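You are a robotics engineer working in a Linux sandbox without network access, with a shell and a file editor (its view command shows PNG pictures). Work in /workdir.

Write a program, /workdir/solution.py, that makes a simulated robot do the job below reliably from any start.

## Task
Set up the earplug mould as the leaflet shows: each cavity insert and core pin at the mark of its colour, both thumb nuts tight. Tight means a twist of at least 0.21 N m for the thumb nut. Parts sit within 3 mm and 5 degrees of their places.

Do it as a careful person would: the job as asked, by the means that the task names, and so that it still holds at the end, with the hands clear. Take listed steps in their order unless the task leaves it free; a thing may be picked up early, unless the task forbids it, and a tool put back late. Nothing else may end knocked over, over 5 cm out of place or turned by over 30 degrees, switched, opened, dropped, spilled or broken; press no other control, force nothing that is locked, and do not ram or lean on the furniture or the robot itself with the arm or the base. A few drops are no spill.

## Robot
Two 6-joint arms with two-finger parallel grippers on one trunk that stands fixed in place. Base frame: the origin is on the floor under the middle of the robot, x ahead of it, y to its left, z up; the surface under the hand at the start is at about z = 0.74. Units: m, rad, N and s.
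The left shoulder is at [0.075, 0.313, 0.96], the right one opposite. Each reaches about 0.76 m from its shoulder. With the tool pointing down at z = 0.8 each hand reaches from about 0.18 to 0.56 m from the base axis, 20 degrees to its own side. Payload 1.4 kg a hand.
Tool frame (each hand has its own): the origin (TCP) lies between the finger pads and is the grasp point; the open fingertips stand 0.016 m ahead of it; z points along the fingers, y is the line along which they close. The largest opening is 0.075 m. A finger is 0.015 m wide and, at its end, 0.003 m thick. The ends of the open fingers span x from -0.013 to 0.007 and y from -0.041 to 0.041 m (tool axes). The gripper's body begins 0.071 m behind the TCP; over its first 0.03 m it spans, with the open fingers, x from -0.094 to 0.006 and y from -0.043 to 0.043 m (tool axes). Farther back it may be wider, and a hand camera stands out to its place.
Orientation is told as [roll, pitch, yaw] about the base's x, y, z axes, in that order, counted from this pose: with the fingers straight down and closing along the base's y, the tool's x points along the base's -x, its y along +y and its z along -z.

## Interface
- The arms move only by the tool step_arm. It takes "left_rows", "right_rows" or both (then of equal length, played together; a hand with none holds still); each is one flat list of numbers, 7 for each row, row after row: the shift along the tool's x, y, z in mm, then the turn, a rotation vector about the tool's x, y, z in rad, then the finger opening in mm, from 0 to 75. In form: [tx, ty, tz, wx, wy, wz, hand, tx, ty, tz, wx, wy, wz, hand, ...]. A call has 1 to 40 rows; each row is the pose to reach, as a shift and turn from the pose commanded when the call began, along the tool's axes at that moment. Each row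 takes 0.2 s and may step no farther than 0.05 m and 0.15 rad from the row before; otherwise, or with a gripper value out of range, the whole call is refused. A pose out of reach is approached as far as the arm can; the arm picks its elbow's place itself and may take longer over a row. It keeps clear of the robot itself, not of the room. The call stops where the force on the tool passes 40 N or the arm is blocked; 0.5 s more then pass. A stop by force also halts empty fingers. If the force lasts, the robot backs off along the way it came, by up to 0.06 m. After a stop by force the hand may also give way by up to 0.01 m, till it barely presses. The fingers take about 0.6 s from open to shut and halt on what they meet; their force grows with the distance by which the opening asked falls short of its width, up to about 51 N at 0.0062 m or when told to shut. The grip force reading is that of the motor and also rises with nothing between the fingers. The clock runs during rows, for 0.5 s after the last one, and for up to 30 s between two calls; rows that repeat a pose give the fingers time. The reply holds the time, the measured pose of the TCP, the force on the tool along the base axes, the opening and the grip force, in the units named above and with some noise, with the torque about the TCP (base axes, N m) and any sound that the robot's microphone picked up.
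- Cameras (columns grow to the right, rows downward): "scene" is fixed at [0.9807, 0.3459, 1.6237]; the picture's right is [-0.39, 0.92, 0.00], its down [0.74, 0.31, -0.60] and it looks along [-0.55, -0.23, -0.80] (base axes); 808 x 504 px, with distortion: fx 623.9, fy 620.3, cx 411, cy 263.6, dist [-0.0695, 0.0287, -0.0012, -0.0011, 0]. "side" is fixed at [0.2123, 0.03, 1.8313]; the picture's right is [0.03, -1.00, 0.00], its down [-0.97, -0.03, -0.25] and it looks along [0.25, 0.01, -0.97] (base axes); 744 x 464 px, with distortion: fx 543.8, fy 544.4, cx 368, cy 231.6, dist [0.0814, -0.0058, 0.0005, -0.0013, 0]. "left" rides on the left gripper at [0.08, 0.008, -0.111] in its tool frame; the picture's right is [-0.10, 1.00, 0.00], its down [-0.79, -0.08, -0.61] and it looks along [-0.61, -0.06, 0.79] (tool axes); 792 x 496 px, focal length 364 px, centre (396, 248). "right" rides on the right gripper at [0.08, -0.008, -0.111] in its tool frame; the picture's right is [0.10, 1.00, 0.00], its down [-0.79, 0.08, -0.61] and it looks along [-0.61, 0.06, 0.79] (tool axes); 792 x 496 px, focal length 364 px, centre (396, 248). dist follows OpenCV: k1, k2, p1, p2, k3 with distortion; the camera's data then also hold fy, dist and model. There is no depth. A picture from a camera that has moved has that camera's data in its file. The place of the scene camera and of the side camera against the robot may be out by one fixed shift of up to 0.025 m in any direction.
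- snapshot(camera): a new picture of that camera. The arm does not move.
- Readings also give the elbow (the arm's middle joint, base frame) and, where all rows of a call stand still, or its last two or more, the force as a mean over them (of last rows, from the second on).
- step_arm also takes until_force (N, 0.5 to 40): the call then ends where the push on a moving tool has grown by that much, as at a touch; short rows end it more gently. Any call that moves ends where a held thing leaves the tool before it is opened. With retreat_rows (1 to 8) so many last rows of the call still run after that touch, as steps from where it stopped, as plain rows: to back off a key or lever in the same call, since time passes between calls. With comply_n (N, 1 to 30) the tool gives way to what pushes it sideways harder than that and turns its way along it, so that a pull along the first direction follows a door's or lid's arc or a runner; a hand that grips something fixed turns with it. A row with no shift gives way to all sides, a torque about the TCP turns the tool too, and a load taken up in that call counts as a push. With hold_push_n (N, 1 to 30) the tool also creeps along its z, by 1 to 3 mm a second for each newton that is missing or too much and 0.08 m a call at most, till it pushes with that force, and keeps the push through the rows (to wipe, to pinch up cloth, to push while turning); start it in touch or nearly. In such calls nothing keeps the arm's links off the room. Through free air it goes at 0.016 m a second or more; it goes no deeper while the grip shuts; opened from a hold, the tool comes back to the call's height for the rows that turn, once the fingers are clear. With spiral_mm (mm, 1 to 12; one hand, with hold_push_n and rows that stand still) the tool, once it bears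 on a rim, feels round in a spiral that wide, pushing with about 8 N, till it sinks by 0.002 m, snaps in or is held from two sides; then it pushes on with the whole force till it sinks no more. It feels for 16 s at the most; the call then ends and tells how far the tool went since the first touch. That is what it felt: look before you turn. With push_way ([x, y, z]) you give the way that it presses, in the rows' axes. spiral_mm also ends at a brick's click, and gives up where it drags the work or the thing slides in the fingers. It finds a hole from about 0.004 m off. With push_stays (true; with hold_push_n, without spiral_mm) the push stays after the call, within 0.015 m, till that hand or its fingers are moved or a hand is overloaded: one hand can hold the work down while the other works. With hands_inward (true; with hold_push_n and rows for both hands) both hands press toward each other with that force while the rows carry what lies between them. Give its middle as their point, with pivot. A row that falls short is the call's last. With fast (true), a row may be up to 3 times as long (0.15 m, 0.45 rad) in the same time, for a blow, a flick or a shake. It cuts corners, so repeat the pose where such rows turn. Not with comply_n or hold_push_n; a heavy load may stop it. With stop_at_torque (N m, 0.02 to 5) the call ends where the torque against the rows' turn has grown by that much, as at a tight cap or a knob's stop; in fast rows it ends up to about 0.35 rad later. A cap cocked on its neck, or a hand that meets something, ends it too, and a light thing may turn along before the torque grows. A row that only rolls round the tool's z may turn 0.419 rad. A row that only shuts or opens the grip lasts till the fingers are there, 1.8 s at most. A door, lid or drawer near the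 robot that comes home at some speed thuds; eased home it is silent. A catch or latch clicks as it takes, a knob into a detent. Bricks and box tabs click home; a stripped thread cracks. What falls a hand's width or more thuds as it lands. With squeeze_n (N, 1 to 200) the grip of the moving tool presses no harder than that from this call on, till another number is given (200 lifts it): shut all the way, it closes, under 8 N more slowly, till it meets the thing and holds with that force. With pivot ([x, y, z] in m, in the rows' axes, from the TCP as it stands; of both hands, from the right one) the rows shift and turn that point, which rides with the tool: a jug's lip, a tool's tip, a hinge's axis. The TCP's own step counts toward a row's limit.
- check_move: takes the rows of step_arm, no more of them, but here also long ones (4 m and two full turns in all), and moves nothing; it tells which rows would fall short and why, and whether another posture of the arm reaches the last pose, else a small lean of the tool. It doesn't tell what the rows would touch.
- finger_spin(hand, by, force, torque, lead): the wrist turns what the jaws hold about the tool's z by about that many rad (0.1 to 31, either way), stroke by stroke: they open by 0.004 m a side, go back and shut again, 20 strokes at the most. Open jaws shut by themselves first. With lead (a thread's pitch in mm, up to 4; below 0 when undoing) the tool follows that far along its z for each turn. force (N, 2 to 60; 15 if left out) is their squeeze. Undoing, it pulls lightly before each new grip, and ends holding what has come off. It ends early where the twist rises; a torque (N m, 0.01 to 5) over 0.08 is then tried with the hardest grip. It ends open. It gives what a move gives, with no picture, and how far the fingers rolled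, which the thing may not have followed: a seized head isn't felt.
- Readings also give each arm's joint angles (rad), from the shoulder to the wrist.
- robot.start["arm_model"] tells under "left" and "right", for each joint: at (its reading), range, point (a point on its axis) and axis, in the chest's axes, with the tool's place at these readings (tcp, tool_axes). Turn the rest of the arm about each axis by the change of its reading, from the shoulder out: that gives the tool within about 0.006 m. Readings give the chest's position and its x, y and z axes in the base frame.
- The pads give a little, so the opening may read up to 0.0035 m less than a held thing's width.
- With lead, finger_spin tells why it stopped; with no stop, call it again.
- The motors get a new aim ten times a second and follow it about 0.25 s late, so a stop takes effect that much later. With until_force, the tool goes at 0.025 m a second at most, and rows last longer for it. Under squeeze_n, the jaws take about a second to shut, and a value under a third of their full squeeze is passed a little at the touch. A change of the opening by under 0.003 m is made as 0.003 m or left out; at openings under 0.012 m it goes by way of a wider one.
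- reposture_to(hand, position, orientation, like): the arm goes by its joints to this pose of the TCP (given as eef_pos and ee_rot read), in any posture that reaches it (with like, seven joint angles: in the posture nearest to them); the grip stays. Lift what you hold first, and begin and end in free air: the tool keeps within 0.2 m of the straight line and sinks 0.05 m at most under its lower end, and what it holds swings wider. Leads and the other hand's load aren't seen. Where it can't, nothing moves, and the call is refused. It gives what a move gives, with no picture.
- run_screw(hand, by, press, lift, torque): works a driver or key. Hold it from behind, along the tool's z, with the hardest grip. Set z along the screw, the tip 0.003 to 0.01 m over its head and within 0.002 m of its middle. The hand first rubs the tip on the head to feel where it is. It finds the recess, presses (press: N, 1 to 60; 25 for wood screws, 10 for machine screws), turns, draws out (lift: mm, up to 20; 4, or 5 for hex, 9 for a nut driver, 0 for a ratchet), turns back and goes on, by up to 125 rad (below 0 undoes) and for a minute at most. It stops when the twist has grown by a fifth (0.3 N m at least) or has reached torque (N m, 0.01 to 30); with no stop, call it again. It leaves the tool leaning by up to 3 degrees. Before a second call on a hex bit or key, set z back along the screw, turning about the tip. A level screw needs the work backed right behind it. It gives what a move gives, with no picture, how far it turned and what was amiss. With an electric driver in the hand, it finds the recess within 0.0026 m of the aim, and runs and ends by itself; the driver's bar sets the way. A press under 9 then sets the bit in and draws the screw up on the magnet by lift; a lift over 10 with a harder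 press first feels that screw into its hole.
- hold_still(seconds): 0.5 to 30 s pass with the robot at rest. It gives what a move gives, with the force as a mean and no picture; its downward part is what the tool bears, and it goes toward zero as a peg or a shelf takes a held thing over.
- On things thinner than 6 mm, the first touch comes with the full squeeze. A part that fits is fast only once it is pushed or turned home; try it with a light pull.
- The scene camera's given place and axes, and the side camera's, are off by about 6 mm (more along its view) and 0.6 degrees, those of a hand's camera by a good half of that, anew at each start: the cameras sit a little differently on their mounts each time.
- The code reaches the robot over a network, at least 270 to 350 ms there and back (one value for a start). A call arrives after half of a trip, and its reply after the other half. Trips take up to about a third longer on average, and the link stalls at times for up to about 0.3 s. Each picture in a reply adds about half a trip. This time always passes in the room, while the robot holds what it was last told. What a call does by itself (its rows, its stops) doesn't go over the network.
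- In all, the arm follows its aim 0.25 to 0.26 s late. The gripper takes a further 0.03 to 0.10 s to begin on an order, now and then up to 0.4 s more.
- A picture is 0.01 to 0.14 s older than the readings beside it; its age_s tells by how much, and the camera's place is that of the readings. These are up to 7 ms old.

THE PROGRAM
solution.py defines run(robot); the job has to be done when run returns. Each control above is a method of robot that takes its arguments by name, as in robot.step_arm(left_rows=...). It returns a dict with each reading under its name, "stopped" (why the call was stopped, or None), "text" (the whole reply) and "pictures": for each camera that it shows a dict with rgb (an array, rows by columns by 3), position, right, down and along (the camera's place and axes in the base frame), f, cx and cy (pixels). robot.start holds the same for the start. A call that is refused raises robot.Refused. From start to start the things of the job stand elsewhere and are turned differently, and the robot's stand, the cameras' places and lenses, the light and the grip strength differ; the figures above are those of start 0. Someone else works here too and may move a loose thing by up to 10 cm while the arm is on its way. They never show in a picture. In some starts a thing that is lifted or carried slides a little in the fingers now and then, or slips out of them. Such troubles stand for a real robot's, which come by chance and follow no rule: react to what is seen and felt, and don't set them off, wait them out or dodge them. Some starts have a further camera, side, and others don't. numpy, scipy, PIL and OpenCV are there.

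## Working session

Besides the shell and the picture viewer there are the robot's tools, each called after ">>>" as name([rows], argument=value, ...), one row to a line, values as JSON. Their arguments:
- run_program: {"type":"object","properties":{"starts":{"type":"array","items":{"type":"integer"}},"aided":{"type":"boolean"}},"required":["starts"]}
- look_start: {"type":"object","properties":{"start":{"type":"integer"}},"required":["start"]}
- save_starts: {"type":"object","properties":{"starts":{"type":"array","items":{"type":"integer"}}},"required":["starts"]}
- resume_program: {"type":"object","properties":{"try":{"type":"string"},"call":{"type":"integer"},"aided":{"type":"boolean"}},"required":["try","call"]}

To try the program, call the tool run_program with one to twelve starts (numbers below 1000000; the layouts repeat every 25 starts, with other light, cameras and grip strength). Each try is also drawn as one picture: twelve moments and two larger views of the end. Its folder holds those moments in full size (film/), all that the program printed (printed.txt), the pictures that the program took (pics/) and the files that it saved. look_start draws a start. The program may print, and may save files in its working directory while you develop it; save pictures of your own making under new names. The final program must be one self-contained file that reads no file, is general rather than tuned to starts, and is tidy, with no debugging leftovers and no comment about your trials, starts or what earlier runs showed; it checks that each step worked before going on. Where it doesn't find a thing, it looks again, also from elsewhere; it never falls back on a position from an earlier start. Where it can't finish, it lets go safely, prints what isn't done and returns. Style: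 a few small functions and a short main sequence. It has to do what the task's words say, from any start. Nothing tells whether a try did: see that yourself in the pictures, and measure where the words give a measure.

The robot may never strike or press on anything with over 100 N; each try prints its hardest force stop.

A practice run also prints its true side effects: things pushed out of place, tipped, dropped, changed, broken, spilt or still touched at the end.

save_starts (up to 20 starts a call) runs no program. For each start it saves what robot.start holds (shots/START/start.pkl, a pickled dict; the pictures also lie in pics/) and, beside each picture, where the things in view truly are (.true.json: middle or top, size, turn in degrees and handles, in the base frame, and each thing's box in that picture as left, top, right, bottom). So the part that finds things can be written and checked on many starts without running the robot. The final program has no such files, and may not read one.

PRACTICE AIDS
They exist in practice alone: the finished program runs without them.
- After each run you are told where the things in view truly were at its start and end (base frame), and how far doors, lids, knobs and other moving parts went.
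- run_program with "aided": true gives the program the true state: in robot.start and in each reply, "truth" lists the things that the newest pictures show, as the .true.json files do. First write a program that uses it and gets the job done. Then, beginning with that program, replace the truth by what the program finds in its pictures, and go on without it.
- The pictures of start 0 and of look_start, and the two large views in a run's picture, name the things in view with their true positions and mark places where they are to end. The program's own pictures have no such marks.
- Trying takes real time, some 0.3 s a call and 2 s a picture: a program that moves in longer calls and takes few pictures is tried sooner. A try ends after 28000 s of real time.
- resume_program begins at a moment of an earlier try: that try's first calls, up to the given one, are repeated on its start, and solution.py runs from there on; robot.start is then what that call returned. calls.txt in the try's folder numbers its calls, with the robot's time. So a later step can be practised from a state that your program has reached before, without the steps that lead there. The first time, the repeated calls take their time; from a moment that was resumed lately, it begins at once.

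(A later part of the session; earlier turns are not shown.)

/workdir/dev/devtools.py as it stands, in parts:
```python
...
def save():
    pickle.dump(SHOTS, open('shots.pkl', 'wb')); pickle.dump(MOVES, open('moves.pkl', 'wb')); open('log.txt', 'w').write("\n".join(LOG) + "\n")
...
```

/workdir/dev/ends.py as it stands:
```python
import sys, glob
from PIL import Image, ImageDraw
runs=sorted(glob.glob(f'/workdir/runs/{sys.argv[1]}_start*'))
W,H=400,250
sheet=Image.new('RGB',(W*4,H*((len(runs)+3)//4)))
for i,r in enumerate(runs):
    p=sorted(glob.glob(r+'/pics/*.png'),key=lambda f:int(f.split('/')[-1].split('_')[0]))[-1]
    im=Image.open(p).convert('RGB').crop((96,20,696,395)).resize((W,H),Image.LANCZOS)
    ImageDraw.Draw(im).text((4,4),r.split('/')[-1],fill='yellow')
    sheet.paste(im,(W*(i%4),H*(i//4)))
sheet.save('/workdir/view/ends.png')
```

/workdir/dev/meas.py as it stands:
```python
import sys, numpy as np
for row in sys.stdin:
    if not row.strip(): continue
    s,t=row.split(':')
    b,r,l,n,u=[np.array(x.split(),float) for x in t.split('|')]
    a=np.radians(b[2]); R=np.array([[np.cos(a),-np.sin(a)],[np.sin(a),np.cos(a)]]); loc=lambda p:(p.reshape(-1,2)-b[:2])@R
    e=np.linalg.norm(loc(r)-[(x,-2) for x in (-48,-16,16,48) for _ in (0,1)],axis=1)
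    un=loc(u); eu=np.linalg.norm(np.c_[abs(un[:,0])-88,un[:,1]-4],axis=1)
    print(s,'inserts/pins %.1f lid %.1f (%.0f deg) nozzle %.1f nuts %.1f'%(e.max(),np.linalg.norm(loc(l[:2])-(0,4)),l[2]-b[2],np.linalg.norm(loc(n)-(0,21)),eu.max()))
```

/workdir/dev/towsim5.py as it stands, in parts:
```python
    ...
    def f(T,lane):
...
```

```bash
cd /workdir && python3 dev/final.py; for r in runs/067*; do echo $r; grep -B4 -A4 "first grip" $r/log.txt | grep -A8 "plan thumb\|near thumb" | cut -c1-150 | head -50; done
```

```text
unused local sunk depth
1677 lines
runs/067_start301
[89]   near thumb nut [ 467.63 -181.99  743.59] [0.01 0.   1.  ] 0.85
[90]   near thumb nut [ 467.82 -182.19  743.39] [0.01 0.   1.  ] 0.9
[91]   near thumb nut [ 467.78 -182.08  743.24] [0.02 0.01 1.  ] 0.88
[91]   first grip 0.0263
[91]   gripped 0.0263
[92]    held [-0.26 -0.    0.9   0.04  0.25 -0.  ] 0.84
[92]   place clear 0.013016974729991387 turn -10.01694371339639 view 131 slant 1.2477401962795378
[93]    held [-0.01  0.04  0.13  0.    0.35  0.  ] 0.94
--
[115]    blob 83 0 False
[116]   near thumb nut [ 441.53 -333.71  741.02] [ 0.01 -0.    1.  ] 0.83
[117]   near thumb nut [ 441.58 -333.87  741.78] [0.02 0.   1.  ] 0.83
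[118]   near thumb nut [ 441.52 -333.5   741.89] [0.02 0.   1.  ] 0.83
[118]   first grip 0.0289
[118]   gripped 0.0289
[118] TROUBLE the fingers missed the thumb nut
[119]    learn 13 1.1 [ 0.58  1.25 -0.66  0.04  0.9  -1.9 ] [-0.04 -3.09  1.35 16.88  5.6  16.75]
[120]    learn 14 0.9 [ 2.2   4.93 -0.88 -1.32  0.98  0.66] [ 0.22 -2.33  2.54 14.91  5.13  5.85]
--
[123]    blob 200 0 False
[124]   near thumb nut [ 438.79 -332.86  742.2 ] [ 0.01 -0.    1.  ] 0.76
[125]   near thumb nut [ 438.63 -332.93  742.46] [ 0.01 -0.    1.  ] 0.81
[126]   near thumb nut [ 438.49 -332.82  742.29] [ 0.02 -0.    1.  ] 0.81
[126]   first grip 0.0263
[126]   gripped 0.0263
[127]    loose 0.73 0.77
[127]    loose 0.73 0.75
[127]    held [-0.48 -0.08  0.99 -0.1   0.4   0.02] 0.73
--
[151]    blob 67 0 False
[152]   near green pin [586.21 201.45 744.57] [-0. -0.  1.] 0.79
runs/067_start401
[89]   near thumb nut [ 534.17 -244.76  741.93] [0.01 0.   1.  ] 0.81
[90]   near thumb nut [ 533.89 -244.9   742.14] [0.01 0.   1.  ] 0.85
[91]   near thumb nut [ 533.73 -244.81  742.1 ] [0.01 0.01 1.  ] 0.85
[91]   first grip 0.0264
[91]   gripped 0.0264
[92]    held [ 0.39  0.12 -0.15  0.05 -0.   -0.02] 0.95
[92]   place clear 0.012974050692809679 turn -0.15535770849896388 view 152 slant 25.744570714498135
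[93]    held [ 0.   -0.03  0.08  0.01  0.17 -0.01] 0.94
--
[116]    blob 126 0 False
[117]   near thumb nut [ 442.75 -332.87  741.01] [0.01 0.   1.  ] 0.86
[118]   near thumb nut [ 442.46 -333.36  741.24] [0.01 0.   1.  ] 0.92
[119]   near thumb nut [ 442.51 -332.95  741.59] [0.02 0.01 1.  ] 0.89
[119]   first grip 0.0288
[119]   gripped 0.0261
[120]    held [ 1.36  0.13 -0.27  0.02  0.28 -0.  ] 0.89
[120]   place clear 0.01300534668434871 turn -20.055223699940385 view 134 slant 11.685968908043076
[121]    held [-0.    0.04  0.   -0.02  0.15  0.  ] 0.89
--
[146]    blob 68 0 False
[147]   near green pin [583.97 201.13 744.46] [ 0. -0.  1.] 0.77
```

```bash
cd /workdir && python3 dev/final.py /tmp/chk.py && cmp /tmp/chk.py solution.py && echo "solution.py = final build"; diff solution.py dev/final_064.py; grep -n -B8 -A10 "STOP" runs/067_start401/log.txt | cut -c1-190; grep -n "STEP" runs/067_start401/log.txt | head -12; grep -n "plan thumb" runs/067_start*/log.txt | cut -c1-200
```

```text
unused local sunk depth
1677 lines
solution.py = final build
794c794
<         if not -4 * MM < self.opening - part.width < (MM if part is LID else 0.5 * MM):
---
>         if not -4 * MM < self.opening - part.width < MM:
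1218,1221d1217
<     arm.grip(0)
<     if arm.opening > part.width + (0.5 if part.loose(T) is part else -0.9) * MM:  # a rim or a holder is caught too
<         arm.grip(part.width + 0.01)
<         arm.settle(shifted(arm.T, Z * 2.5 * MM))
1222a1219,1222
>     if part.loose(T) is not part and arm.opening > part.width - 0.9 * MM:  # the fingertips have caught its holder too
>         arm.grip(part.width + 0.008)
>         arm.settle(shifted(arm.T, Z * 2.5 * MM))
>         arm.pinch(part)
15-[16]    learn 6 1.0 [-0.35 -0.02 -0.23  0.87 -1.29 -0.55] [-0.01 -6.1  -3.95  3.07  1.74 -2.73]
16-[17]    narrow 0.74 0.95
17-[17]    track [-1.74  2.63 -0.3  -0.    0.1   0.36] 0.95 285
18-[17] collar 0.0204
19-[17]   tow [-7.85 -0.51  0.  ] [-14.47  -8.42  -0.  ] -1.8978783421779166
20-[17]   tow [-11.    -2.29   0.  ] [-24.25 -13.74  -0.  ] -1.7876738363402644
21-[17]   tow [-13.73  -3.94   0.  ] [-21.   -12.68  -0.  ] -2.237789256723688
22-[17]   tow [-15.11  -4.78   0.  ] [-10.58  -6.43  -0.  ] -2.5487762539403436
23:[17] STOP stopped in row 2 (right hand): the arm was blocked; the commanded pose is now the measured one 0.0204 [ 0.29 -0.05  0.79] []
24-[17] TROUBLE the right arm stopped in row 2 (right hand): the arm was blocked; the commanded pose is now the measured one
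25-[17] lane -0.004521567538525534
26-[18]    learn 7 1.1 [ 0.87 -1.29 -0.55  0.63  0.19 -0.32] [-0.01 -7.17 -1.59  2.86  2.08 -1.9 ]
27-[19]    track [ 0.09  0.62 -0.25  0.06  0.09  0.03] 0.97 177
28-[19] collar 0.0204
29-[19]   tow [-1.59 -6.94  0.  ] [-6.68 -7.56  0.  ] 1.6191556579210342
30-[19]   tow [-3.03 -8.12  0.  ] [-11.13  -9.09   0.  ] 1.835378685765665
31-[19]   tow [-4.08 -8.49  0.  ] [-8.01 -2.81  0.  ] 1.4198072826154817
32-[20]    learn 8 1.0 [ 0.51  0.16 -0.24  0.21  0.17 -0.48] [-0.01 -7.2  -1.02  3.08  2.51 -1.59]
33-[21]    learn 6 1.2 [ 0.41 -0.05  0.1   1.37 -0.59  0.08] [ -0.    -6.79  -6.09 -20.21 -14.74  46.95]
1:[-1] STEP calibrate  call 0
7:[7] STEP calibrate  call 14
13:[15] STEP bring_near  call 29
43:[23] STEP fit_part green insert call 85
80:[36] STEP fit_part blue insert call 121
118:[49] STEP fit_part red insert call 162
161:[63] STEP fit_part purple insert call 199
197:[76] STEP fit_lid lid call 233
220:[85] STEP fit_nut thumb nut call 265
404:[114] STEP fit_nut thumb nut call 492
588:[142] STEP fit_part green pin call 722
628:[157] STEP fit_part blue pin call 764
runs/067_start301/log.txt:228:[86]   plan thumb nut [ 438.79 -334.07  742.7 ] [0. 0. 1.] clear 44.5 turn 0 slant 0 [ 0.  0. -1.]
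runs/067_start301/log.txt:231:[87]   plan thumb nut [ 467.5  -182.73  742.49] [0. 0. 1.] clear 14.0 turn 0 slant 0 [ 0.  0. -1.]
runs/067_start301/log.txt:431:[114]   plan thumb nut [ 438.36 -335.88  741.34] [0. 0. 1.] clear 44.7 turn 0 slant 10 [ 0.17 -0.02 -0.98]
runs/067_start301/log.txt:448:[122]   plan thumb nut [ 438.37 -334.    741.2 ] [0. 0. 1.] clear 46.6 turn -25 slant 10 [ 0.15 -0.09 -0.98]
runs/067_start401/log.txt:223:[86]   plan thumb nut [ 470.93 -181.69  737.77] [0. 0. 1.] clear 11.2 turn 0 slant 0 [ 0.  0. -1.]
runs/067_start401/log.txt:225:[87]   plan thumb nut [ 533.63 -245.7   741.73] [0. 0. 1.] clear 26.6 turn 0 slant 25 [ 0.42  0.05 -0.91]
runs/067_start401/log.txt:406:[115]   plan thumb nut [ 441.01 -332.99  744.44] [0. 0. 1.] clear 44.1 turn 0 slant 10 [ 0.17 -0.01 -0.98]
```

```bash
cd /workdir && cp solution.py dev/final_068.py && rm -rf dev/src_068 && cp -r src dev/src_068 && ls runs | sed 's/.*start//' | sort -n | uniq | tr '\n' ' '
```

```text
0 1 2 3 4 5 7 20 26 27 28 30 31 32 33 34 35 36 37 38 39 40 41 42 43 44 45 46 47 48 49 50 51 52 53 54 55 56 57 58 59 60 61 62 63 64 65 66 67 68 69 70 79 82 83 89 90 91 92 97 100 101 102 103 104 105 106 107 108 109 110 111 112 113 115 117 122 123 202 212 214 216 218 219 220 221 223 224 300 301 303 304 305 308 309 311 315 317 401 406 407 410 411 412 413 420 421 422 
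```

>>> run_program(starts=[500,501,502,503,504,505,508,509,514,515])

```text
start 500: the program ran to its end; ended at 1916 s after 954 calls; force stops 0; side effects: none; picture: runs/068_start500/film.png
truly, at the start (base frame, m): mould bolster middle [0.492, 0.081, 0.773], turned -145.0 degrees; cavity insert middle [0.457, 0.294, 0.758], turned -96.0 degrees; core pin middle [0.575, 0.266, 0.764], turned -96.0 degrees; cavity insert middle [0.467, 0.389, 0.758], turned -96.0 degrees; core pin middle [0.53, 0.271, 0.764], turned -96.0 degrees; cavity insert middle [0.452, 0.246, 0.758], turned -96.0 degrees; core pin middle [0.583, 0.346, 0.764], turned -96.0 degrees; cavity insert middle [0.462, 0.342, 0.758], turned -96.0 degrees; core pin middle [0.538, 0.35, 0.764], turned -96.0 degrees; mould lid plate middle [0.566, -0.146, 0.761], turned -92.0 degrees; filling nozzle middle [0.466, -0.143, 0.76], turned -92.0 degrees; thumb nut middle [0.468, -0.083, 0.752], turned -92.0 degrees; thumb nut middle [0.463, -0.23, 0.752], turned -58.0 degrees; insert tray middle [0.514, 0.312, 0.754], turned -96.0 degrees
truly, at the end (base frame, m): mould bolster middle [0.268, -0.058, 0.773], turned -88.0 degrees; cavity insert middle [0.264, -0.01, 0.768], turned -179.0 degrees; core pin middle [0.264, -0.011, 0.788], turned -166.0 degrees; cavity insert middle [0.266, -0.043, 0.768], turned -138.0 degrees; core pin middle [0.266, -0.043, 0.788], turned 138.0 degrees; cavity insert middle [0.267, -0.075, 0.768], turned 171.0 degrees; core pin middle [0.267, -0.075, 0.788], turned 148.0 degrees; cavity insert middle [0.268, -0.107, 0.768], turned -166.0 degrees; core pin middle [0.268, -0.107, 0.788], turned -175.0 degrees; mould lid plate middle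 [0.272, -0.058, 0.787], turned -88.0 degrees; filling nozzle middle [0.29, -0.057, 0.798], turned -31.0 degrees; thumb nut middle [0.276, -0.146, 0.8], turned -111.0 degrees; thumb nut middle [0.269, 0.03, 0.8], turned -60.0 degrees; insert tray middle [0.514, 0.313, 0.754], turned -96.0 degrees; plate tray middle [0.516, -0.144, 0.748], turned -92.0 degrees
trouble: the left arm stopped in row 14 (left hand): the held thing left the tool; the commanded pose is now the measured one
thumb nut tight: the wrist reads 0.46 N m
thumb nut tight: the wrist reads 0.55 N m
the mould is set up

start 501: the program ran to its end; ended at 1866 s after 933 calls; force stops 0; side effects: none; picture: runs/068_start501/film.png
truly, at the start (base frame, m): mould bolster middle [0.47, -0.013, 0.773], turned 40.0 degrees; cavity insert middle [0.459, 0.212, 0.758], turned -86.0 degrees; core pin middle [0.58, 0.204, 0.764], turned -86.0 degrees; cavity insert middle [0.453, 0.308, 0.758], turned -86.0 degrees; core pin middle [0.535, 0.201, 0.764], turned -86.0 degrees; cavity insert middle [0.462, 0.165, 0.758], turned -86.0 degrees; core pin middle [0.575, 0.284, 0.764], turned -86.0 degrees; cavity insert middle [0.456, 0.26, 0.758], turned -86.0 degrees; core pin middle [0.53, 0.281, 0.764], turned -86.0 degrees; mould lid plate middle [0.569, -0.244, 0.761], turned -91.0 degrees; filling nozzle middle [0.469, -0.242, 0.76], turned -91.0 degrees; thumb nut middle [0.47, -0.182, 0.752], turned -91.0 degrees; thumb nut middle [0.443, -0.333, 0.752], turned 15.0 degrees; plate tray middle [0.519, -0.243, 0.748], turned -91.0 degrees; insert tray middle [0.513, 0.24, 0.754], turned -86.0 degrees
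truly, at the end (base frame, m): mould bolster middle [0.307, -0.005, 0.773], turned 86.0 degrees; cavity insert middle [0.306, -0.053, 0.768], turned -120.0 degrees; core pin middle [0.306, -0.052, 0.788], turned -141.0 degrees; cavity insert middle [0.308, -0.021, 0.768], turned -150.0 degrees; core pin middle [0.308, -0.02, 0.788], turned 143.0 degrees; cavity insert middle [0.31, 0.011, 0.768], turned -137.0 degrees; core pin middle [0.31, 0.011, 0.788], turned -161.0 degrees; cavity insert middle [0.312, 0.043, 0.768], turned -176.0 degrees; core pin middle [0.312, 0.043, 0.788], turned -107.0 degrees; mould lid plate middle [0.303, -0.004, 0.787], turned 86.0 degrees; filling nozzle middle [0.286, -0.003, 0.798], turned 20.0 degrees; thumb nut middle [0.308, 0.083, 0.8], turned -102.0 degrees; thumb nut middle [0.297, -0.092, 0.8], turned 14.0 degrees; insert tray middle [0.513, 0.24, 0.754], turned -86.0 degrees; plate tray middle [0.519, -0.243, 0.748], turned -91.0 degrees
thumb nut tight: the wrist reads 0.48 N m
thumb nut tight: the wrist reads 0.48 N m
the mould is set up

start 502: the program ran to its end; ended at 2122 s after 1050 calls; force stops 0; side effects: none; picture: runs/068_start502/film.png
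truly, at the start (base frame, m): mould bolster middle [0.542, -0.019, 0.773], turned -12.0 degrees; cavity insert middle [0.448, 0.207, 0.758], turned -92.0 degrees; core pin middle [0.568, 0.186, 0.764], turned -92.0 degrees; cavity insert middle [0.452, 0.303, 0.758], turned -92.0 degrees; core pin middle [0.523, 0.188, 0.764], turned -92.0 degrees; cavity insert middle [0.446, 0.159, 0.758], turned -92.0 degrees; core pin middle [0.571, 0.266, 0.764], turned -92.0 degrees; cavity insert middle [0.45, 0.255, 0.758], turned -92.0 degrees; core pin middle [0.526, 0.268, 0.764], turned -92.0 degrees; mould lid plate middle [0.568, -0.242, 0.761], turned -91.0 degrees; filling nozzle middle [0.468, -0.24, 0.76], turned -91.0 degrees; thumb nut middle [0.47, -0.179, 0.752], turned -91.0 degrees; thumb nut middle [0.479, -0.36, 0.75], turned -159.0 degrees; insert tray middle [0.504, 0.229, 0.754], turned -92.0 degrees; plate tray middle [0.518, -0.24, 0.748], turned -91.0 degrees
truly, at the end (base frame, m): mould bolster middle [0.296, -0.052, 0.773], turned 97.0 degrees; cavity insert middle [0.304, -0.1, 0.768], turned 124.0 degrees; core pin middle [0.304, -0.1, 0.788], turned -168.0 degrees; cavity insert middle [0.3, -0.068, 0.768], turned -172.0 degrees; core pin middle [0.301, -0.068, 0.788], turned -164.0 degrees; cavity insert middle [0.296, -0.036, 0.768], turned -166.0 degrees; core pin middle [0.296, -0.036, 0.788], turned -42.0 degrees; cavity insert middle [0.293, -0.004, 0.768], turned 174.0 degrees; core pin middle [0.292, -0.005, 0.788], turned -170.0 degrees; mould lid plate middle [0.293, -0.053, 0.787], turned 97.0 degrees; filling nozzle middle [0.276, -0.055, 0.798], turned 33.0 degrees; thumb nut middle [0.303, -0.14, 0.8], turned -97.0 degrees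; thumb nut middle [0.282, 0.035, 0.8], turned -128.0 degrees; insert tray middle [0.505, 0.23, 0.754], turned -92.0 degrees; plate tray middle [0.518, -0.24, 0.748], turned -91.0 degrees
trouble: the bolster is not to be seen
thumb nut tight: the wrist reads 0.49 N m
thumb nut tight: the wrist reads 0.51 N m
the mould is set up

start 503: the program ran to its end; ended at 1849 s after 936 calls; force stops 0; side effects: none; picture: runs/068_start503/film.png
truly, at the start (base frame, m): mould bolster middle [0.462, -0.029, 0.773], turned -126.0 degrees; cavity insert middle [0.46, 0.216, 0.758], turned -95.0 degrees; core pin middle [0.578, 0.19, 0.764], turned -95.0 degrees; cavity insert middle [0.467, 0.312, 0.758], turned -95.0 degrees; core pin middle [0.533, 0.194, 0.764], turned -95.0 degrees; cavity insert middle [0.456, 0.168, 0.758], turned -95.0 degrees; core pin middle [0.584, 0.27, 0.764], turned -95.0 degrees; cavity insert middle [0.464, 0.264, 0.758], turned -95.0 degrees; core pin middle [0.54, 0.274, 0.764], turned -95.0 degrees; mould lid plate middle [0.57, -0.265, 0.761], turned -90.0 degrees; filling nozzle middle [0.47, -0.265, 0.76], turned -90.0 degrees; thumb nut middle [0.47, -0.205, 0.752], turned -90.0 degrees; thumb nut middle [0.317, -0.31, 0.748], turned -39.0 degrees; insert tray middle [0.516, 0.235, 0.754], turned -95.0 degrees; plate tray middle [0.52, -0.265, 0.748], turned -90.0 degrees
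truly, at the end (base frame, m): mould bolster middle [0.299, -0.011, 0.773], turned -92.0 degrees; cavity insert middle [0.299, 0.037, 0.768], turned -59.0 degrees; core pin middle [0.298, 0.037, 0.788], turned -120.0 degrees; cavity insert middle [0.298, 0.005, 0.768], turned 180.0 degrees; core pin middle [0.297, 0.006, 0.788], turned -174.0 degrees; cavity insert middle [0.296, -0.027, 0.768], turned 177.0 degrees; core pin middle [0.296, -0.027, 0.788], turned 152.0 degrees; cavity insert middle [0.295, -0.059, 0.768], turned -158.0 degrees; core pin middle [0.295, -0.059, 0.788], turned 110.0 degrees; mould lid plate middle [0.303, -0.011, 0.787], turned -92.0 degrees; filling nozzle middle [0.32, -0.011, 0.798], turned -35.0 degrees; thumb nut middle [0.306, 0.077, 0.8], turned -100.0 degrees; thumb nut middle [0.299, -0.099, 0.8], turned -20.0 degrees; insert tray middle [0.516, 0.236, 0.754], turned -94.0 degrees; plate tray middle [0.52, -0.265, 0.748], turned -90.0 degrees
trouble: the right arm stopped in row 2 (right hand): the arm was blocked; the commanded pose is now the measured one
thumb nut tight: the wrist reads 0.48 N m
thumb nut tight: the wrist reads 0.51 N m
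the mould is set up

start 504: the program ran to its end; ended at 1895 s after 963 calls; force stops 0; side effects: none; picture: runs/068_start504/film.png
truly, at the start (base frame, m): mould bolster middle [0.548, 0.047, 0.773], turned -97.0 degrees; cavity insert middle [0.465, 0.261, 0.758], turned -90.0 degrees; core pin middle [0.585, 0.245, 0.764], turned -90.0 degrees; cavity insert middle [0.465, 0.357, 0.758], turned -90.0 degrees; core pin middle [0.54, 0.245, 0.764], turned -90.0 degrees; cavity insert middle [0.465, 0.213, 0.758], turned -90.0 degrees; core pin middle [0.585, 0.325, 0.764], turned -90.0 degrees; cavity insert middle [0.465, 0.309, 0.758], turned -90.0 degrees; core pin middle [0.54, 0.325, 0.764], turned -90.0 degrees; mould lid plate middle [0.57, -0.215, 0.761], turned -90.0 degrees; filling nozzle middle [0.47, -0.215, 0.76], turned -90.0 degrees; thumb nut middle [0.47, -0.155, 0.752], turned -90.0 degrees; thumb nut middle [0.489, -0.336, 0.75], turned -119.0 degrees; plate tray middle [0.52, -0.215, 0.748], turned -90.0 degrees; insert tray middle [0.52, 0.285, 0.754], turned -90.0 degrees
truly, at the end (base frame, m): mould bolster middle [0.298, -0.06, 0.773], turned -83.0 degrees; cavity insert middle [0.29, -0.012, 0.768], turned -170.0 degrees; core pin middle [0.291, -0.013, 0.788], turned -179.0 degrees; core pin middle [0.295, -0.045, 0.788], turned -169.0 degrees; cavity insert middle [0.298, -0.076, 0.768], turned -126.0 degrees; core pin middle [0.299, -0.076, 0.788], turned -51.0 degrees; cavity insert middle [0.302, -0.108, 0.768], turned -152.0 degrees; core pin middle [0.303, -0.108, 0.788], turned -154.0 degrees; mould lid plate middle [0.303, -0.06, 0.787], turned -83.0 degrees; filling nozzle middle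 [0.32, -0.058, 0.798], turned -39.0 degrees; thumb nut middle [0.292, 0.028, 0.8], turned -98.0 degrees; thumb nut middle [0.312, -0.147, 0.8], turned -75.0 degrees; insert tray middle [0.52, 0.285, 0.754], turned -90.0 degrees; plate tray middle [0.52, -0.215, 0.748], turned -90.0 degrees
thumb nut tight: the wrist reads 0.52 N m
trouble: the right arm stopped in row 8 (right hand): the held thing left the tool; the commanded pose is now the measured one
thumb nut tight: the wrist reads 0.47 N m
the mould is set up

start 505: the program ran to its end; ended at 1977 s after 1019 calls; force stops 0; side effects: none; picture: runs/068_start505/film.png
truly, at the start (base frame, m): mould bolster middle [0.499, -0.023, 0.773], turned 4.0 degrees; cavity insert middle [0.464, 0.183, 0.758], turned -89.0 degrees; core pin middle [0.584, 0.17, 0.764], turned -89.0 degrees; cavity insert middle [0.461, 0.278, 0.758], turned -89.0 degrees; core pin middle [0.539, 0.168, 0.764], turned -89.0 degrees; cavity insert middle [0.465, 0.135, 0.758], turned -89.0 degrees; core pin middle [0.582, 0.249, 0.764], turned -89.0 degrees; cavity insert middle [0.462, 0.231, 0.758], turned -89.0 degrees; core pin middle [0.537, 0.248, 0.764], turned -89.0 degrees; mould lid plate middle [0.556, -0.252, 0.761], turned -80.0 degrees; filling nozzle middle [0.457, -0.269, 0.76], turned -80.0 degrees; thumb nut middle [0.447, -0.21, 0.752], turned -80.0 degrees; thumb nut middle [0.468, -0.328, 0.752], turned -80.0 degrees; plate tray middle [0.507, -0.26, 0.748], turned -80.0 degrees; insert tray middle [0.518, 0.208, 0.754], turned -89.0 degrees
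truly, at the end (base frame, m): mould bolster middle [0.289, -0.033, 0.773], turned 88.0 degrees; cavity insert middle [0.29, -0.081, 0.768], turned -40.0 degrees; core pin middle [0.29, -0.081, 0.788], turned 155.0 degrees; cavity insert middle [0.291, -0.05, 0.768], turned 168.0 degrees; core pin middle [0.291, -0.049, 0.788], turned -172.0 degrees; cavity insert middle [0.292, -0.017, 0.768], turned -151.0 degrees; core pin middle [0.292, -0.017, 0.788], turned 174.0 degrees; cavity insert middle [0.293, 0.015, 0.768], turned -180.0 degrees; core pin middle [0.293, 0.015, 0.788], turned -32.0 degrees; mould lid plate middle [0.285, -0.033, 0.787], turned 88.0 degrees; filling nozzle middle [0.268, -0.032, 0.798], turned 12.0 degrees; thumb nut middle [0.288, 0.055, 0.8], turned -79.0 degrees; thumb nut middle [0.282, -0.121, 0.8], turned -86.0 degrees; plate tray middle [0.507, -0.26, 0.748], turned -80.0 degrees; insert tray middle [0.518, 0.208, 0.754], turned -89.0 degrees
thumb nut tight: the wrist reads 0.50 N m
thumb nut tight: the wrist reads 0.47 N m
the mould is set up

start 508: the program ran to its end; ended at 1825 s after 921 calls; force stops 0; side effects: none; picture: runs/068_start508/film.png
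truly, at the start (base frame, m): mould bolster middle [0.505, -0.093, 0.773], turned -16.0 degrees; cavity insert middle [0.457, 0.09, 0.758], turned -83.0 degrees; core pin middle [0.578, 0.088, 0.764], turned -83.0 degrees; cavity insert middle [0.446, 0.186, 0.758], turned -83.0 degrees; core pin middle [0.533, 0.083, 0.764], turned -83.0 degrees; cavity insert middle [0.463, 0.042, 0.758], turned -83.0 degrees; core pin middle [0.569, 0.167, 0.764], turned -83.0 degrees; cavity insert middle [0.452, 0.138, 0.758], turned -83.0 degrees; core pin middle [0.524, 0.162, 0.764], turned -83.0 degrees; mould lid plate middle [0.533, -0.355, 0.761], turned -91.0 degrees; filling nozzle middle [0.433, -0.354, 0.76], turned -91.0 degrees; thumb nut middle [0.433, -0.294, 0.752], turned -91.0 degrees; thumb nut middle [0.482, -0.516, 0.748], turned -114.0 degrees; plate tray middle [0.483, -0.354, 0.748], turned -91.0 degrees; insert tray middle [0.509, 0.12, 0.754], turned -83.0 degrees
truly, at the end (base frame, m): mould bolster middle [0.307, -0.118, 0.773], turned 88.0 degrees; cavity insert middle [0.308, -0.166, 0.768], turned -105.0 degrees; core pin middle [0.308, -0.166, 0.788], turned -134.0 degrees; cavity insert middle [0.309, -0.134, 0.768], turned 171.0 degrees; core pin middle [0.309, -0.134, 0.788], turned -108.0 degrees; cavity insert middle [0.309, -0.102, 0.768], turned -120.0 degrees; core pin middle [0.31, -0.102, 0.788], turned 151.0 degrees; cavity insert middle [0.311, -0.07, 0.768], turned -148.0 degrees; core pin middle [0.311, -0.07, 0.788], turned -165.0 degrees; mould lid plate middle [0.303, -0.118, 0.787], turned 89.0 degrees; filling nozzle middle [0.287, -0.117, 0.798], turned 38.0 degrees; thumb nut middle [0.301, -0.206, 0.8], turned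 -93.0 degrees; thumb nut middle [0.306, -0.03, 0.8], turned -70.0 degrees; plate tray middle [0.483, -0.354, 0.748], turned -91.0 degrees; insert tray middle [0.509, 0.12, 0.754], turned -83.0 degrees
thumb nut tight: the wrist reads 0.47 N m
thumb nut tight: the wrist reads 0.46 N m
the mould is set up

start 509: the program ran to its end; ended at 1863 s after 957 calls; force stops 0; side effects: none; picture: runs/068_start509/film.png
truly, at the start (base frame, m): mould bolster middle [0.488, 0.033, 0.773], turned 48.0 degrees; cavity insert middle [0.449, 0.243, 0.758], turned -92.0 degrees; core pin middle [0.569, 0.223, 0.764], turned -92.0 degrees; cavity insert middle [0.453, 0.339, 0.758], turned -92.0 degrees; core pin middle [0.524, 0.225, 0.764], turned -92.0 degrees; cavity insert middle [0.448, 0.195, 0.758], turned -92.0 degrees; core pin middle [0.571, 0.303, 0.764], turned -92.0 degrees; cavity insert middle [0.451, 0.291, 0.758], turned -92.0 degrees; core pin middle [0.526, 0.305, 0.764], turned -92.0 degrees; mould lid plate middle [0.558, -0.229, 0.761], turned -98.0 degrees; filling nozzle middle [0.459, -0.214, 0.76], turned -99.0 degrees; thumb nut middle [0.468, -0.155, 0.752], turned -99.0 degrees; thumb nut middle [0.439, -0.332, 0.75], turned 150.0 degrees; plate tray middle [0.509, -0.221, 0.748], turned -99.0 degrees; insert tray middle [0.505, 0.265, 0.754], turned -92.0 degrees
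truly, at the end (base frame, m): mould bolster middle [0.294, -0.055, 0.773], turned 98.0 degrees; cavity insert middle [0.303, -0.103, 0.768], turned -123.0 degrees; core pin middle [0.304, -0.103, 0.788], turned 159.0 degrees; cavity insert middle [0.299, -0.071, 0.768], turned -149.0 degrees; core pin middle [0.299, -0.072, 0.788], turned -149.0 degrees; cavity insert middle [0.294, -0.039, 0.768], turned -163.0 degrees; core pin middle [0.294, -0.039, 0.788], turned 132.0 degrees; cavity insert middle [0.29, -0.007, 0.768], turned -174.0 degrees; core pin middle [0.29, -0.008, 0.788], turned -166.0 degrees; mould lid plate middle [0.291, -0.056, 0.787], turned 98.0 degrees; filling nozzle middle [0.274, -0.059, 0.798], turned 26.0 degrees; thumb nut middle [0.278, 0.031, 0.8], turned -97.0 degrees; thumb nut middle [0.303, -0.143, 0.8], turned 161.0 degrees; insert tray middle [0.505, 0.266, 0.754], turned -92.0 degrees; plate tray middle [0.509, -0.221, 0.748], turned -99.0 degrees
thumb nut tight: the wrist reads 0.54 N m
thumb nut tight: the wrist reads 0.52 N m
the mould is set up

start 514: the program ran to its end; ended at 2155 s after 1101 calls; force stops 0; side effects: none; picture: runs/068_start514/film.png
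truly, at the start (base frame, m): mould bolster middle [0.556, 0.039, 0.773], turned 168.0 degrees; cavity insert middle [0.449, 0.288, 0.758], turned -90.0 degrees; core pin middle [0.569, 0.272, 0.764], turned -90.0 degrees; cavity insert middle [0.45, 0.384, 0.758], turned -90.0 degrees; core pin middle [0.524, 0.272, 0.764], turned -90.0 degrees; cavity insert middle [0.449, 0.24, 0.758], turned -90.0 degrees; core pin middle [0.57, 0.352, 0.764], turned -90.0 degrees; cavity insert middle [0.45, 0.336, 0.758], turned -90.0 degrees; core pin middle [0.525, 0.352, 0.764], turned -90.0 degrees; mould lid plate middle [0.567, -0.151, 0.761], turned -89.0 degrees; filling nozzle middle [0.467, -0.153, 0.76], turned -89.0 degrees; thumb nut middle [0.465, -0.093, 0.752], turned -89.0 degrees; thumb nut middle [0.383, -0.296, 0.748], turned -172.0 degrees; plate tray middle [0.517, -0.152, 0.748], turned -89.0 degrees; insert tray middle [0.504, 0.312, 0.754], turned -90.0 degrees
truly, at the end (base frame, m): mould bolster middle [0.28, -0.059, 0.773], turned 93.0 degrees; cavity insert middle [0.284, -0.107, 0.768], turned -99.0 degrees; core pin middle [0.285, -0.107, 0.788], turned 162.0 degrees; cavity insert middle [0.283, -0.075, 0.768], turned 156.0 degrees; core pin middle [0.282, -0.075, 0.788], turned 153.0 degrees; cavity insert middle [0.281, -0.043, 0.768], turned -167.0 degrees; core pin middle [0.281, -0.043, 0.788], turned -177.0 degrees; cavity insert middle [0.28, -0.011, 0.768], turned 174.0 degrees; core pin middle [0.28, -0.011, 0.788], turned 106.0 degrees; mould lid plate middle [0.276, -0.059, 0.787], turned 93.0 degrees; filling nozzle middle [0.259, -0.06, 0.798], turned -4.0 degrees; thumb nut middle [0.271, 0.029, 0.8], turned -93.0 degrees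; thumb nut middle [0.281, -0.147, 0.8], turned -172.0 degrees; insert tray middle [0.505, 0.312, 0.754], turned -90.0 degrees; plate tray middle [0.517, -0.152, 0.748], turned -89.0 degrees
thumb nut tight: the wrist reads 0.52 N m
thumb nut tight: the wrist reads 0.46 N m
the mould is set up

start 515: the program ran to its end; ended at 1955 s after 978 calls; force stops 0; side effects: none; picture: runs/068_start515/film.png
truly, at the start (base frame, m): mould bolster middle [0.545, 0.064, 0.773], turned 32.0 degrees; cavity insert middle [0.445, 0.251, 0.758], turned -89.0 degrees; core pin middle [0.566, 0.237, 0.764], turned -89.0 degrees; cavity insert middle [0.443, 0.347, 0.758], turned -89.0 degrees; core pin middle [0.521, 0.236, 0.764], turned -89.0 degrees; cavity insert middle [0.447, 0.203, 0.758], turned -89.0 degrees; core pin middle [0.564, 0.317, 0.764], turned -89.0 degrees; cavity insert middle [0.444, 0.299, 0.758], turned -89.0 degrees; core pin middle [0.519, 0.316, 0.764], turned -89.0 degrees; mould lid plate middle [0.57, -0.215, 0.761], turned -90.0 degrees; filling nozzle middle [0.47, -0.215, 0.76], turned -90.0 degrees; thumb nut middle [0.47, -0.155, 0.752], turned -90.0 degrees; thumb nut middle [0.475, -0.294, 0.752], turned 29.0 degrees; insert tray middle [0.5, 0.276, 0.754], turned -89.0 degrees; plate tray middle [0.52, -0.215, 0.748], turned -90.0 degrees
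truly, at the end (base frame, m): mould bolster middle [0.303, -0.053, 0.773], turned 94.0 degrees; cavity insert middle [0.309, -0.101, 0.768], turned -150.0 degrees; core pin middle [0.309, -0.101, 0.788], turned 164.0 degrees; core pin middle [0.307, -0.069, 0.788], turned 164.0 degrees; cavity insert middle [0.304, -0.037, 0.768], turned -140.0 degrees; core pin middle [0.304, -0.037, 0.788], turned -175.0 degrees; core pin middle [0.302, -0.006, 0.788], turned 177.0 degrees; mould lid plate middle [0.299, -0.054, 0.787], turned 94.0 degrees; filling nozzle middle [0.282, -0.054, 0.798], turned 23.0 degrees; thumb nut middle [0.305, -0.141, 0.8], turned -97.0 degrees; thumb nut middle [0.293, 0.035, 0.8], turned 48.0 degrees; insert tray middle [0.5, 0.276, 0.754], turned -89.0 degrees; plate tray middle [0.52, -0.215, 0.748], turned -90.0 degrees
thumb nut tight: the wrist reads 0.46 N m
thumb nut tight: the wrist reads 0.56 N m
the mould is set up
```

```bash
cd /workdir && python3 dev/meas.py <<'EOF'
500:268 -58 -88|264 -10 264 -11 266 -43 266 -43 267 -75 267 -75 268 -107 268 -107|272 -58 -88|290 -57|276 -146 269 30
501:307 -5 86|306 -53 306 -52 308 -21 308 -20 310 11 310 11 312 43 312 43|303 -4 86|286 -3|308 83 297 -92
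502:296 -52 97|304 -100 304 -100 300 -68 301 -68 296 -36 296 -36 293 -4 292 -5|293 -53 97|276 -55|303 -140 282 35
503:299 -11 -92|299 37 298 37 298 5 297 6 296 -27 296 -27 295 -59 295 -59|303 -11 -92|320 -11|306 77 299 -99
504(blue insert unlisted, pin stands in):298 -60 -83|290 -12 291 -13 295 -45 295 -45 298 -76 299 -76 302 -108 303 -108|303 -60 -83|320 -58|292 28 312 -147
505:289 -33 88|290 -81 290 -81 291 -50 291 -49 292 -17 292 -17 293 15 293 15|285 -33 88|268 -32|288 55 282 -121
508:307 -118 88|308 -166 308 -166 309 -134 309 -134 309 -102 310 -102 311 -70 311 -70|303 -118 89|287 -117|301 -206 306 -30
509:294 -55 98|303 -103 304 -103 299 -71 299 -72 294 -39 294 -39 290 -7 290 -8|291 -56 98|274 -59|278 31 303 -143
514:280 -59 93|284 -107 285 -107 283 -75 282 -75 281 -43 281 -43 280 -11 280 -11|276 -59 93|259 -60|271 29 281 -147
515(blue and purple inserts unlisted, pins stand in):303 -53 94|309 -101 309 -101 307 -69 307 -69 304 -37 304 -37 302 -6 302 -6|299 -54 94|282 -54|305 -141 293 35
EOF
python3 dev/ends.py 068
python3 - <<'EOF'
import glob
from PIL import Image, ImageDraw
runs=sorted(glob.glob('/workdir/runs/068_start*'))
W,H=400,250
sheet=Image.new('RGB',(W*4,H*3))
for i,r in enumerate(runs):
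    pics=sorted([p for p in glob.glob(r+'/pics/*.png') if not p.split('/')[-1].startswith('000')],key=lambda f:int(f.split('/')[-1].split('_')[0]))
    sides=[p.endswith('left.png') for p in pics]
    k=next(j for j in range(30,len(pics)) if all(sides[j-25:j]) and not sides[j])
    im=Image.open(pics[k]).convert('RGB').crop((96,0,696,375)).resize((W,H),Image.LANCZOS)
    ImageDraw.Draw(im).text((4,4),r.split('/')[-1]+' '+pics[k].split('/')[-1],fill='yellow')
    sheet.paste(im,(W*(i%4),H*(i//4)))
sheet.save('/workdir/view/inserts.png')
EOF
```

```text
500 inserts/pins 1.1 lid 0.1 (0 deg) nozzle 1.0 nuts 1.0
501 inserts/pins 1.1 lid 0.7 (0 deg) nozzle 0.5 nuts 1.2
502 inserts/pins 1.1 lid 1.1 (0 deg) nozzle 1.0 nuts 0.7
503 inserts/pins 1.1 lid 0.1 (0 deg) nozzle 0.7 nuts 0.9
504(blue insert unlisted, pin stands in) inserts/pins 1.1 lid 1.1 (0 deg) nozzle 1.3 nuts 0.8
505 inserts/pins 1.1 lid 0.1 (0 deg) nozzle 0.3 nuts 0.2
508 inserts/pins 0.7 lid 0.1 (1 deg) nozzle 1.0 nuts 1.1
509 inserts/pins 1.6 lid 1.1 (0 deg) nozzle 1.3 nuts 0.8
514 inserts/pins 0.8 lid 0.2 (0 deg) nozzle 0.1 nuts 0.5
515(blue and purple inserts unlisted, pins stand in) inserts/pins 1.1 lid 0.7 (0 deg) nozzle 0.5 nuts 0.5
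```

View /workdir/view/inserts.png

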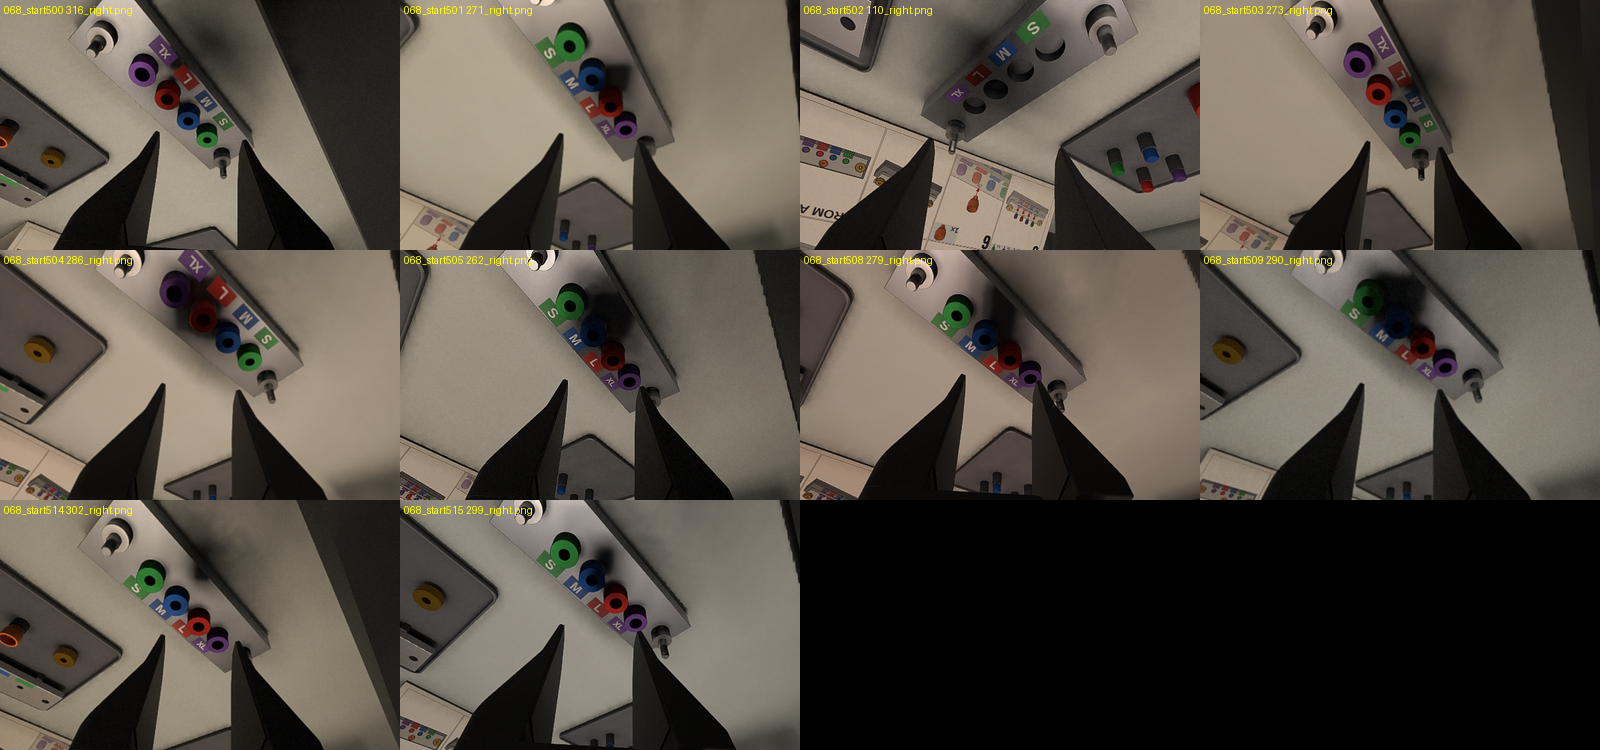

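View /workdir/view/ends.png

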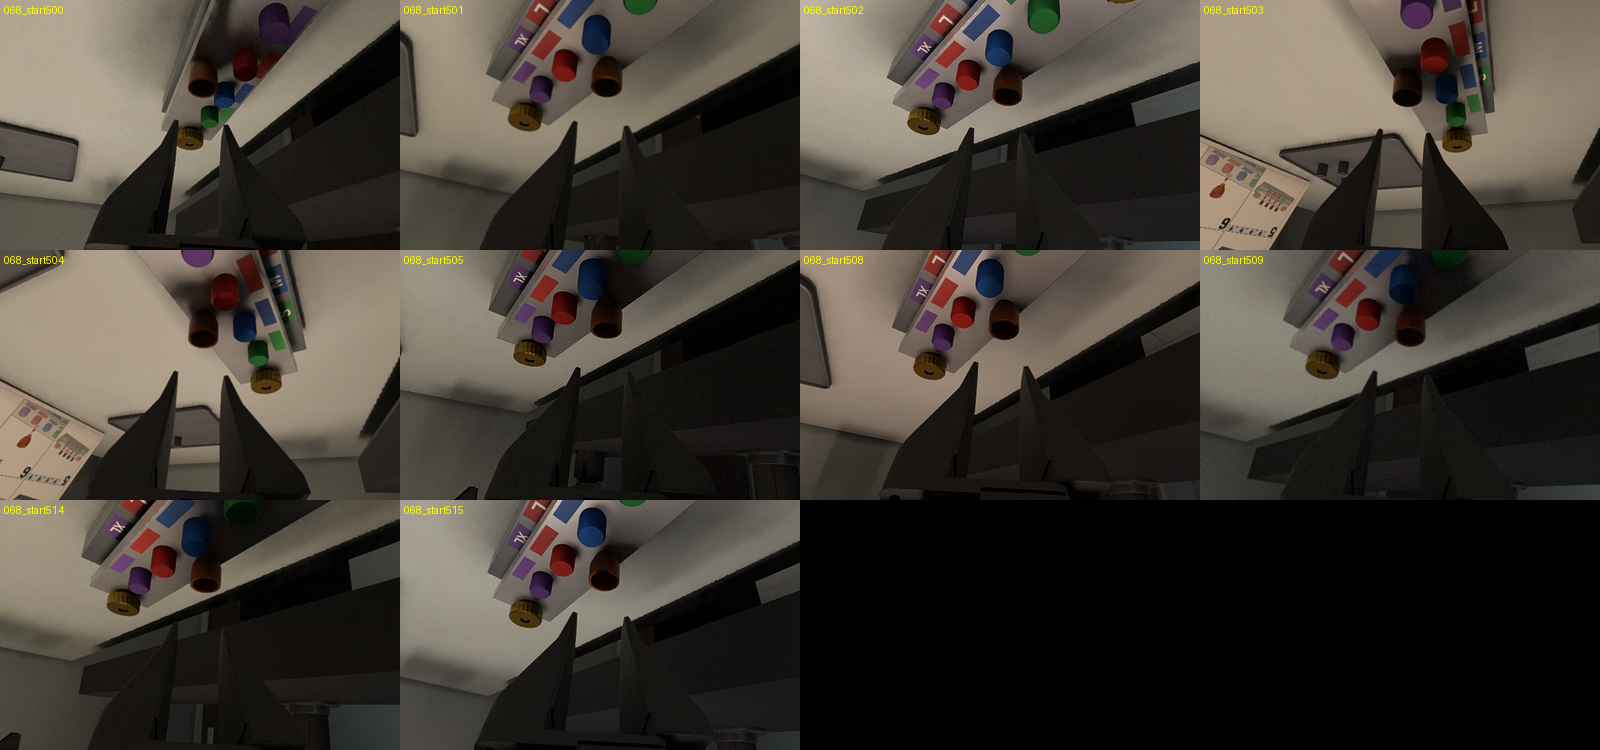

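```bash
cd /workdir && grep -v "step_arm$\|snapshot$" runs/068_start502/calls.txt | head; python3 - <<'EOF'
import glob
from PIL import Image, ImageDraw
def pics(r):
    calls=[l.split() for l in open(r+'/calls.txt')]
    snaps=[(int(c[0]),float(c[1])) for c in calls if c[-1]=='snapshot']
    ps=sorted([p for p in glob.glob(r+'/pics/*.png') if not p.split('/')[-1].startswith('000')],key=lambda f:int(f.split('/')[-1].split('_')[0]))
    return list(zip(snaps,ps))
P=pics('runs/068_start502')
print([(c,p.split('/')[-1]) for c,p in P[:45]])
for r in ('runs/068_start514','runs/068_start515'):
    Q=pics(r); out=[]; side=None
    for (c,t),p in Q:
        s=p.endswith('left.png')
        if s!=side: out.append(('L' if s else 'R',c,round(t)))
        side=s
    print(r,out)
L=[x for x in P[:45] if x[1].endswith('left.png')][:24]
W,H=320,200
sheet=Image.new('RGB',(W*5,H*5))
for i,((c,t),p) in enumerate(L):
    im=Image.open(p).convert('RGB').resize((W,H),Image.LANCZOS)
    ImageDraw.Draw(im).text((4,4),f'{c} {p.split("/")[-1]}',fill='yellow')
    sheet.paste(im,(W*(i%5),H*(i//5)))
sheet.save('view/s502.png')
EOF
cat dev/lib.py
```

```text
44 83.1 s reposture_to
48 88.9 s reposture_to
[((2, 4.5), '002_right.png'), ((3, 5.1), '003_right.png'), ((4, 5.6), '005_right.png'), ((6, 10.9), '008_right.png'), ((8, 14.5), '010_right.png'), ((10, 18.5), '013_right.png'), ((12, 22.1), '015_right.png'), ((14, 27.0), '018_right.png'), ((17, 35.6), '022_left.png'), ((18, 36.2), '023_left.png'), ((19, 36.7), '024_left.png'), ((21, 40.5), '026_left.png'), ((22, 41.0), '028_left.png'), ((24, 45.3), '030_left.png'), ((25, 45.9), '031_left.png'), ((27, 52.4), '035_left.png'), ((28, 53.0), '036_left.png'), ((30, 58.0), '039_left.png'), ((31, 58.5), '040_left.png'), ((33, 63.2), '043_left.png'), ((34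, 63.8), '044_left.png'), ((36, 70.1), '047_left.png'), ((37, 70.7), '048_left.png'), ((39, 76.0), '051_left.png'), ((40, 76.5), '052_left.png'), ((50, 93.1), '064_left.png'), ((51, 93.8), '066_left.png'), ((52, 94.4), '067_left.png'), ((54, 98.1), '069_left.png'), ((55, 98.8), '070_left.png'), ((57, 103.1), '073_left.png'), ((58, 103.7), '074_left.png'), ((60, 110.1), '077_left.png'), ((61, 110.8), '078_left.png'), ((63, 115.7), '080_left.png'), ((64, 116.3), '082_left.png'), ((66, 121.4), '084_left.png'), ((67, 122.0), '085_left.png'), ((69, 128.6), '088_left.png'), ((70, 129.2), '090_left.png'), ((72, 134.6), '092_left.png'), ((73, 135.2), '093_left.png'), ((75, 139.8), '096_left.png'), ((77, 143.2), '098_left.png'), ((79, 147.3), '101_left.png')]
runs/068_start514 [('R', 3, 8), ('L', 18, 36), ('R', 36, 70), ('L', 39, 82), ('R', 58, 127), ('L', 61, 138), ('R', 75, 172), ('L', 78, 184), ('R', 96, 227), ('L', 113, 264), ('R', 259, 532), ('L', 906, 1781), ('R', 1059, 2070)]
runs/068_start515 [('R', 2, 4), ('L', 20, 38), ('R', 38, 74), ('L', 41, 85), ('R', 58, 125), ('L', 61, 137), ('R', 74, 170), ('L', 77, 182), ('R', 95, 223), ('L', 114, 264), ('R', 257, 522), ('L', 768, 1563), ('R', 933, 1867)]
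import sys,glob,pickle,json,time
exec(''.join(open(f).read() for f in sorted(glob.glob('/workdir/src/*.py'))))
np.set_printoptions(precision=3,suppress=True,linewidth=170)
def campose(pic): return pose(Rotation.from_matrix(np.array([pic['right'],pic['down'],pic['along']]).T).as_matrix(),pic['position'])
def read_pose(r,side): return pose(Rotation.from_euler('xyz',r[side+'_ee_rot']).as_matrix()@DOWN,r[side+'_eef_pos'])
def render(pic,fits=(),box=None,k=1,pts=()):
    a=(np.clip(pic.rgb*.65,0,1)**.7*255).astype(np.uint8)[...,::-1]
    x0,y0,x1,y1=box or (0,0,792,496)
    a=cv2.resize(a[y0:y1,x0:x1],None,fx=k,fy=k,interpolation=cv2.INTER_CUBIC).copy()
    def dot(u,c): cv2.circle(a,tuple(np.clip(np.round((u-[x0,y0]+.5)*k-.5),-9e3,9e3).astype(int).tolist()),1 if k>1.5 else 0,c,-1)
    for f in fits:
        if f is None: continue
        for u,v,g in zip(f.seen,f.visible,f.agrees):
            if v: dot(u,(0,255,0) if g else (0,0,255))
    for P in pts:
        for u in pic.project(P): dot(u,(0,255,255))
    return a
def tile(ims,cols,out):
    ims=list(ims)
    while len(ims)%cols: ims.append(ims[0]*0)
    cv2.imwrite(out,np.vstack([np.hstack(ims[i:i+cols]) for i in range(0,len(ims),cols)]))
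U6 = np.r_[[1000] * 3, [57.3] * 3]
def log(*a): pass
class FakeRobot:
    def __init__(s,n): s.start=pickle.load(open(f'/workdir/shots/{n}/start.pkl','rb'))
def things(n):
    out={}
    for f in glob.glob(f'/workdir/shots/{n}/pics/*.true.json'):
        for t in json.load(open(f))['things']: out[(t['name'],tuple(t['centre']))]=t
    return list(out.values())
```

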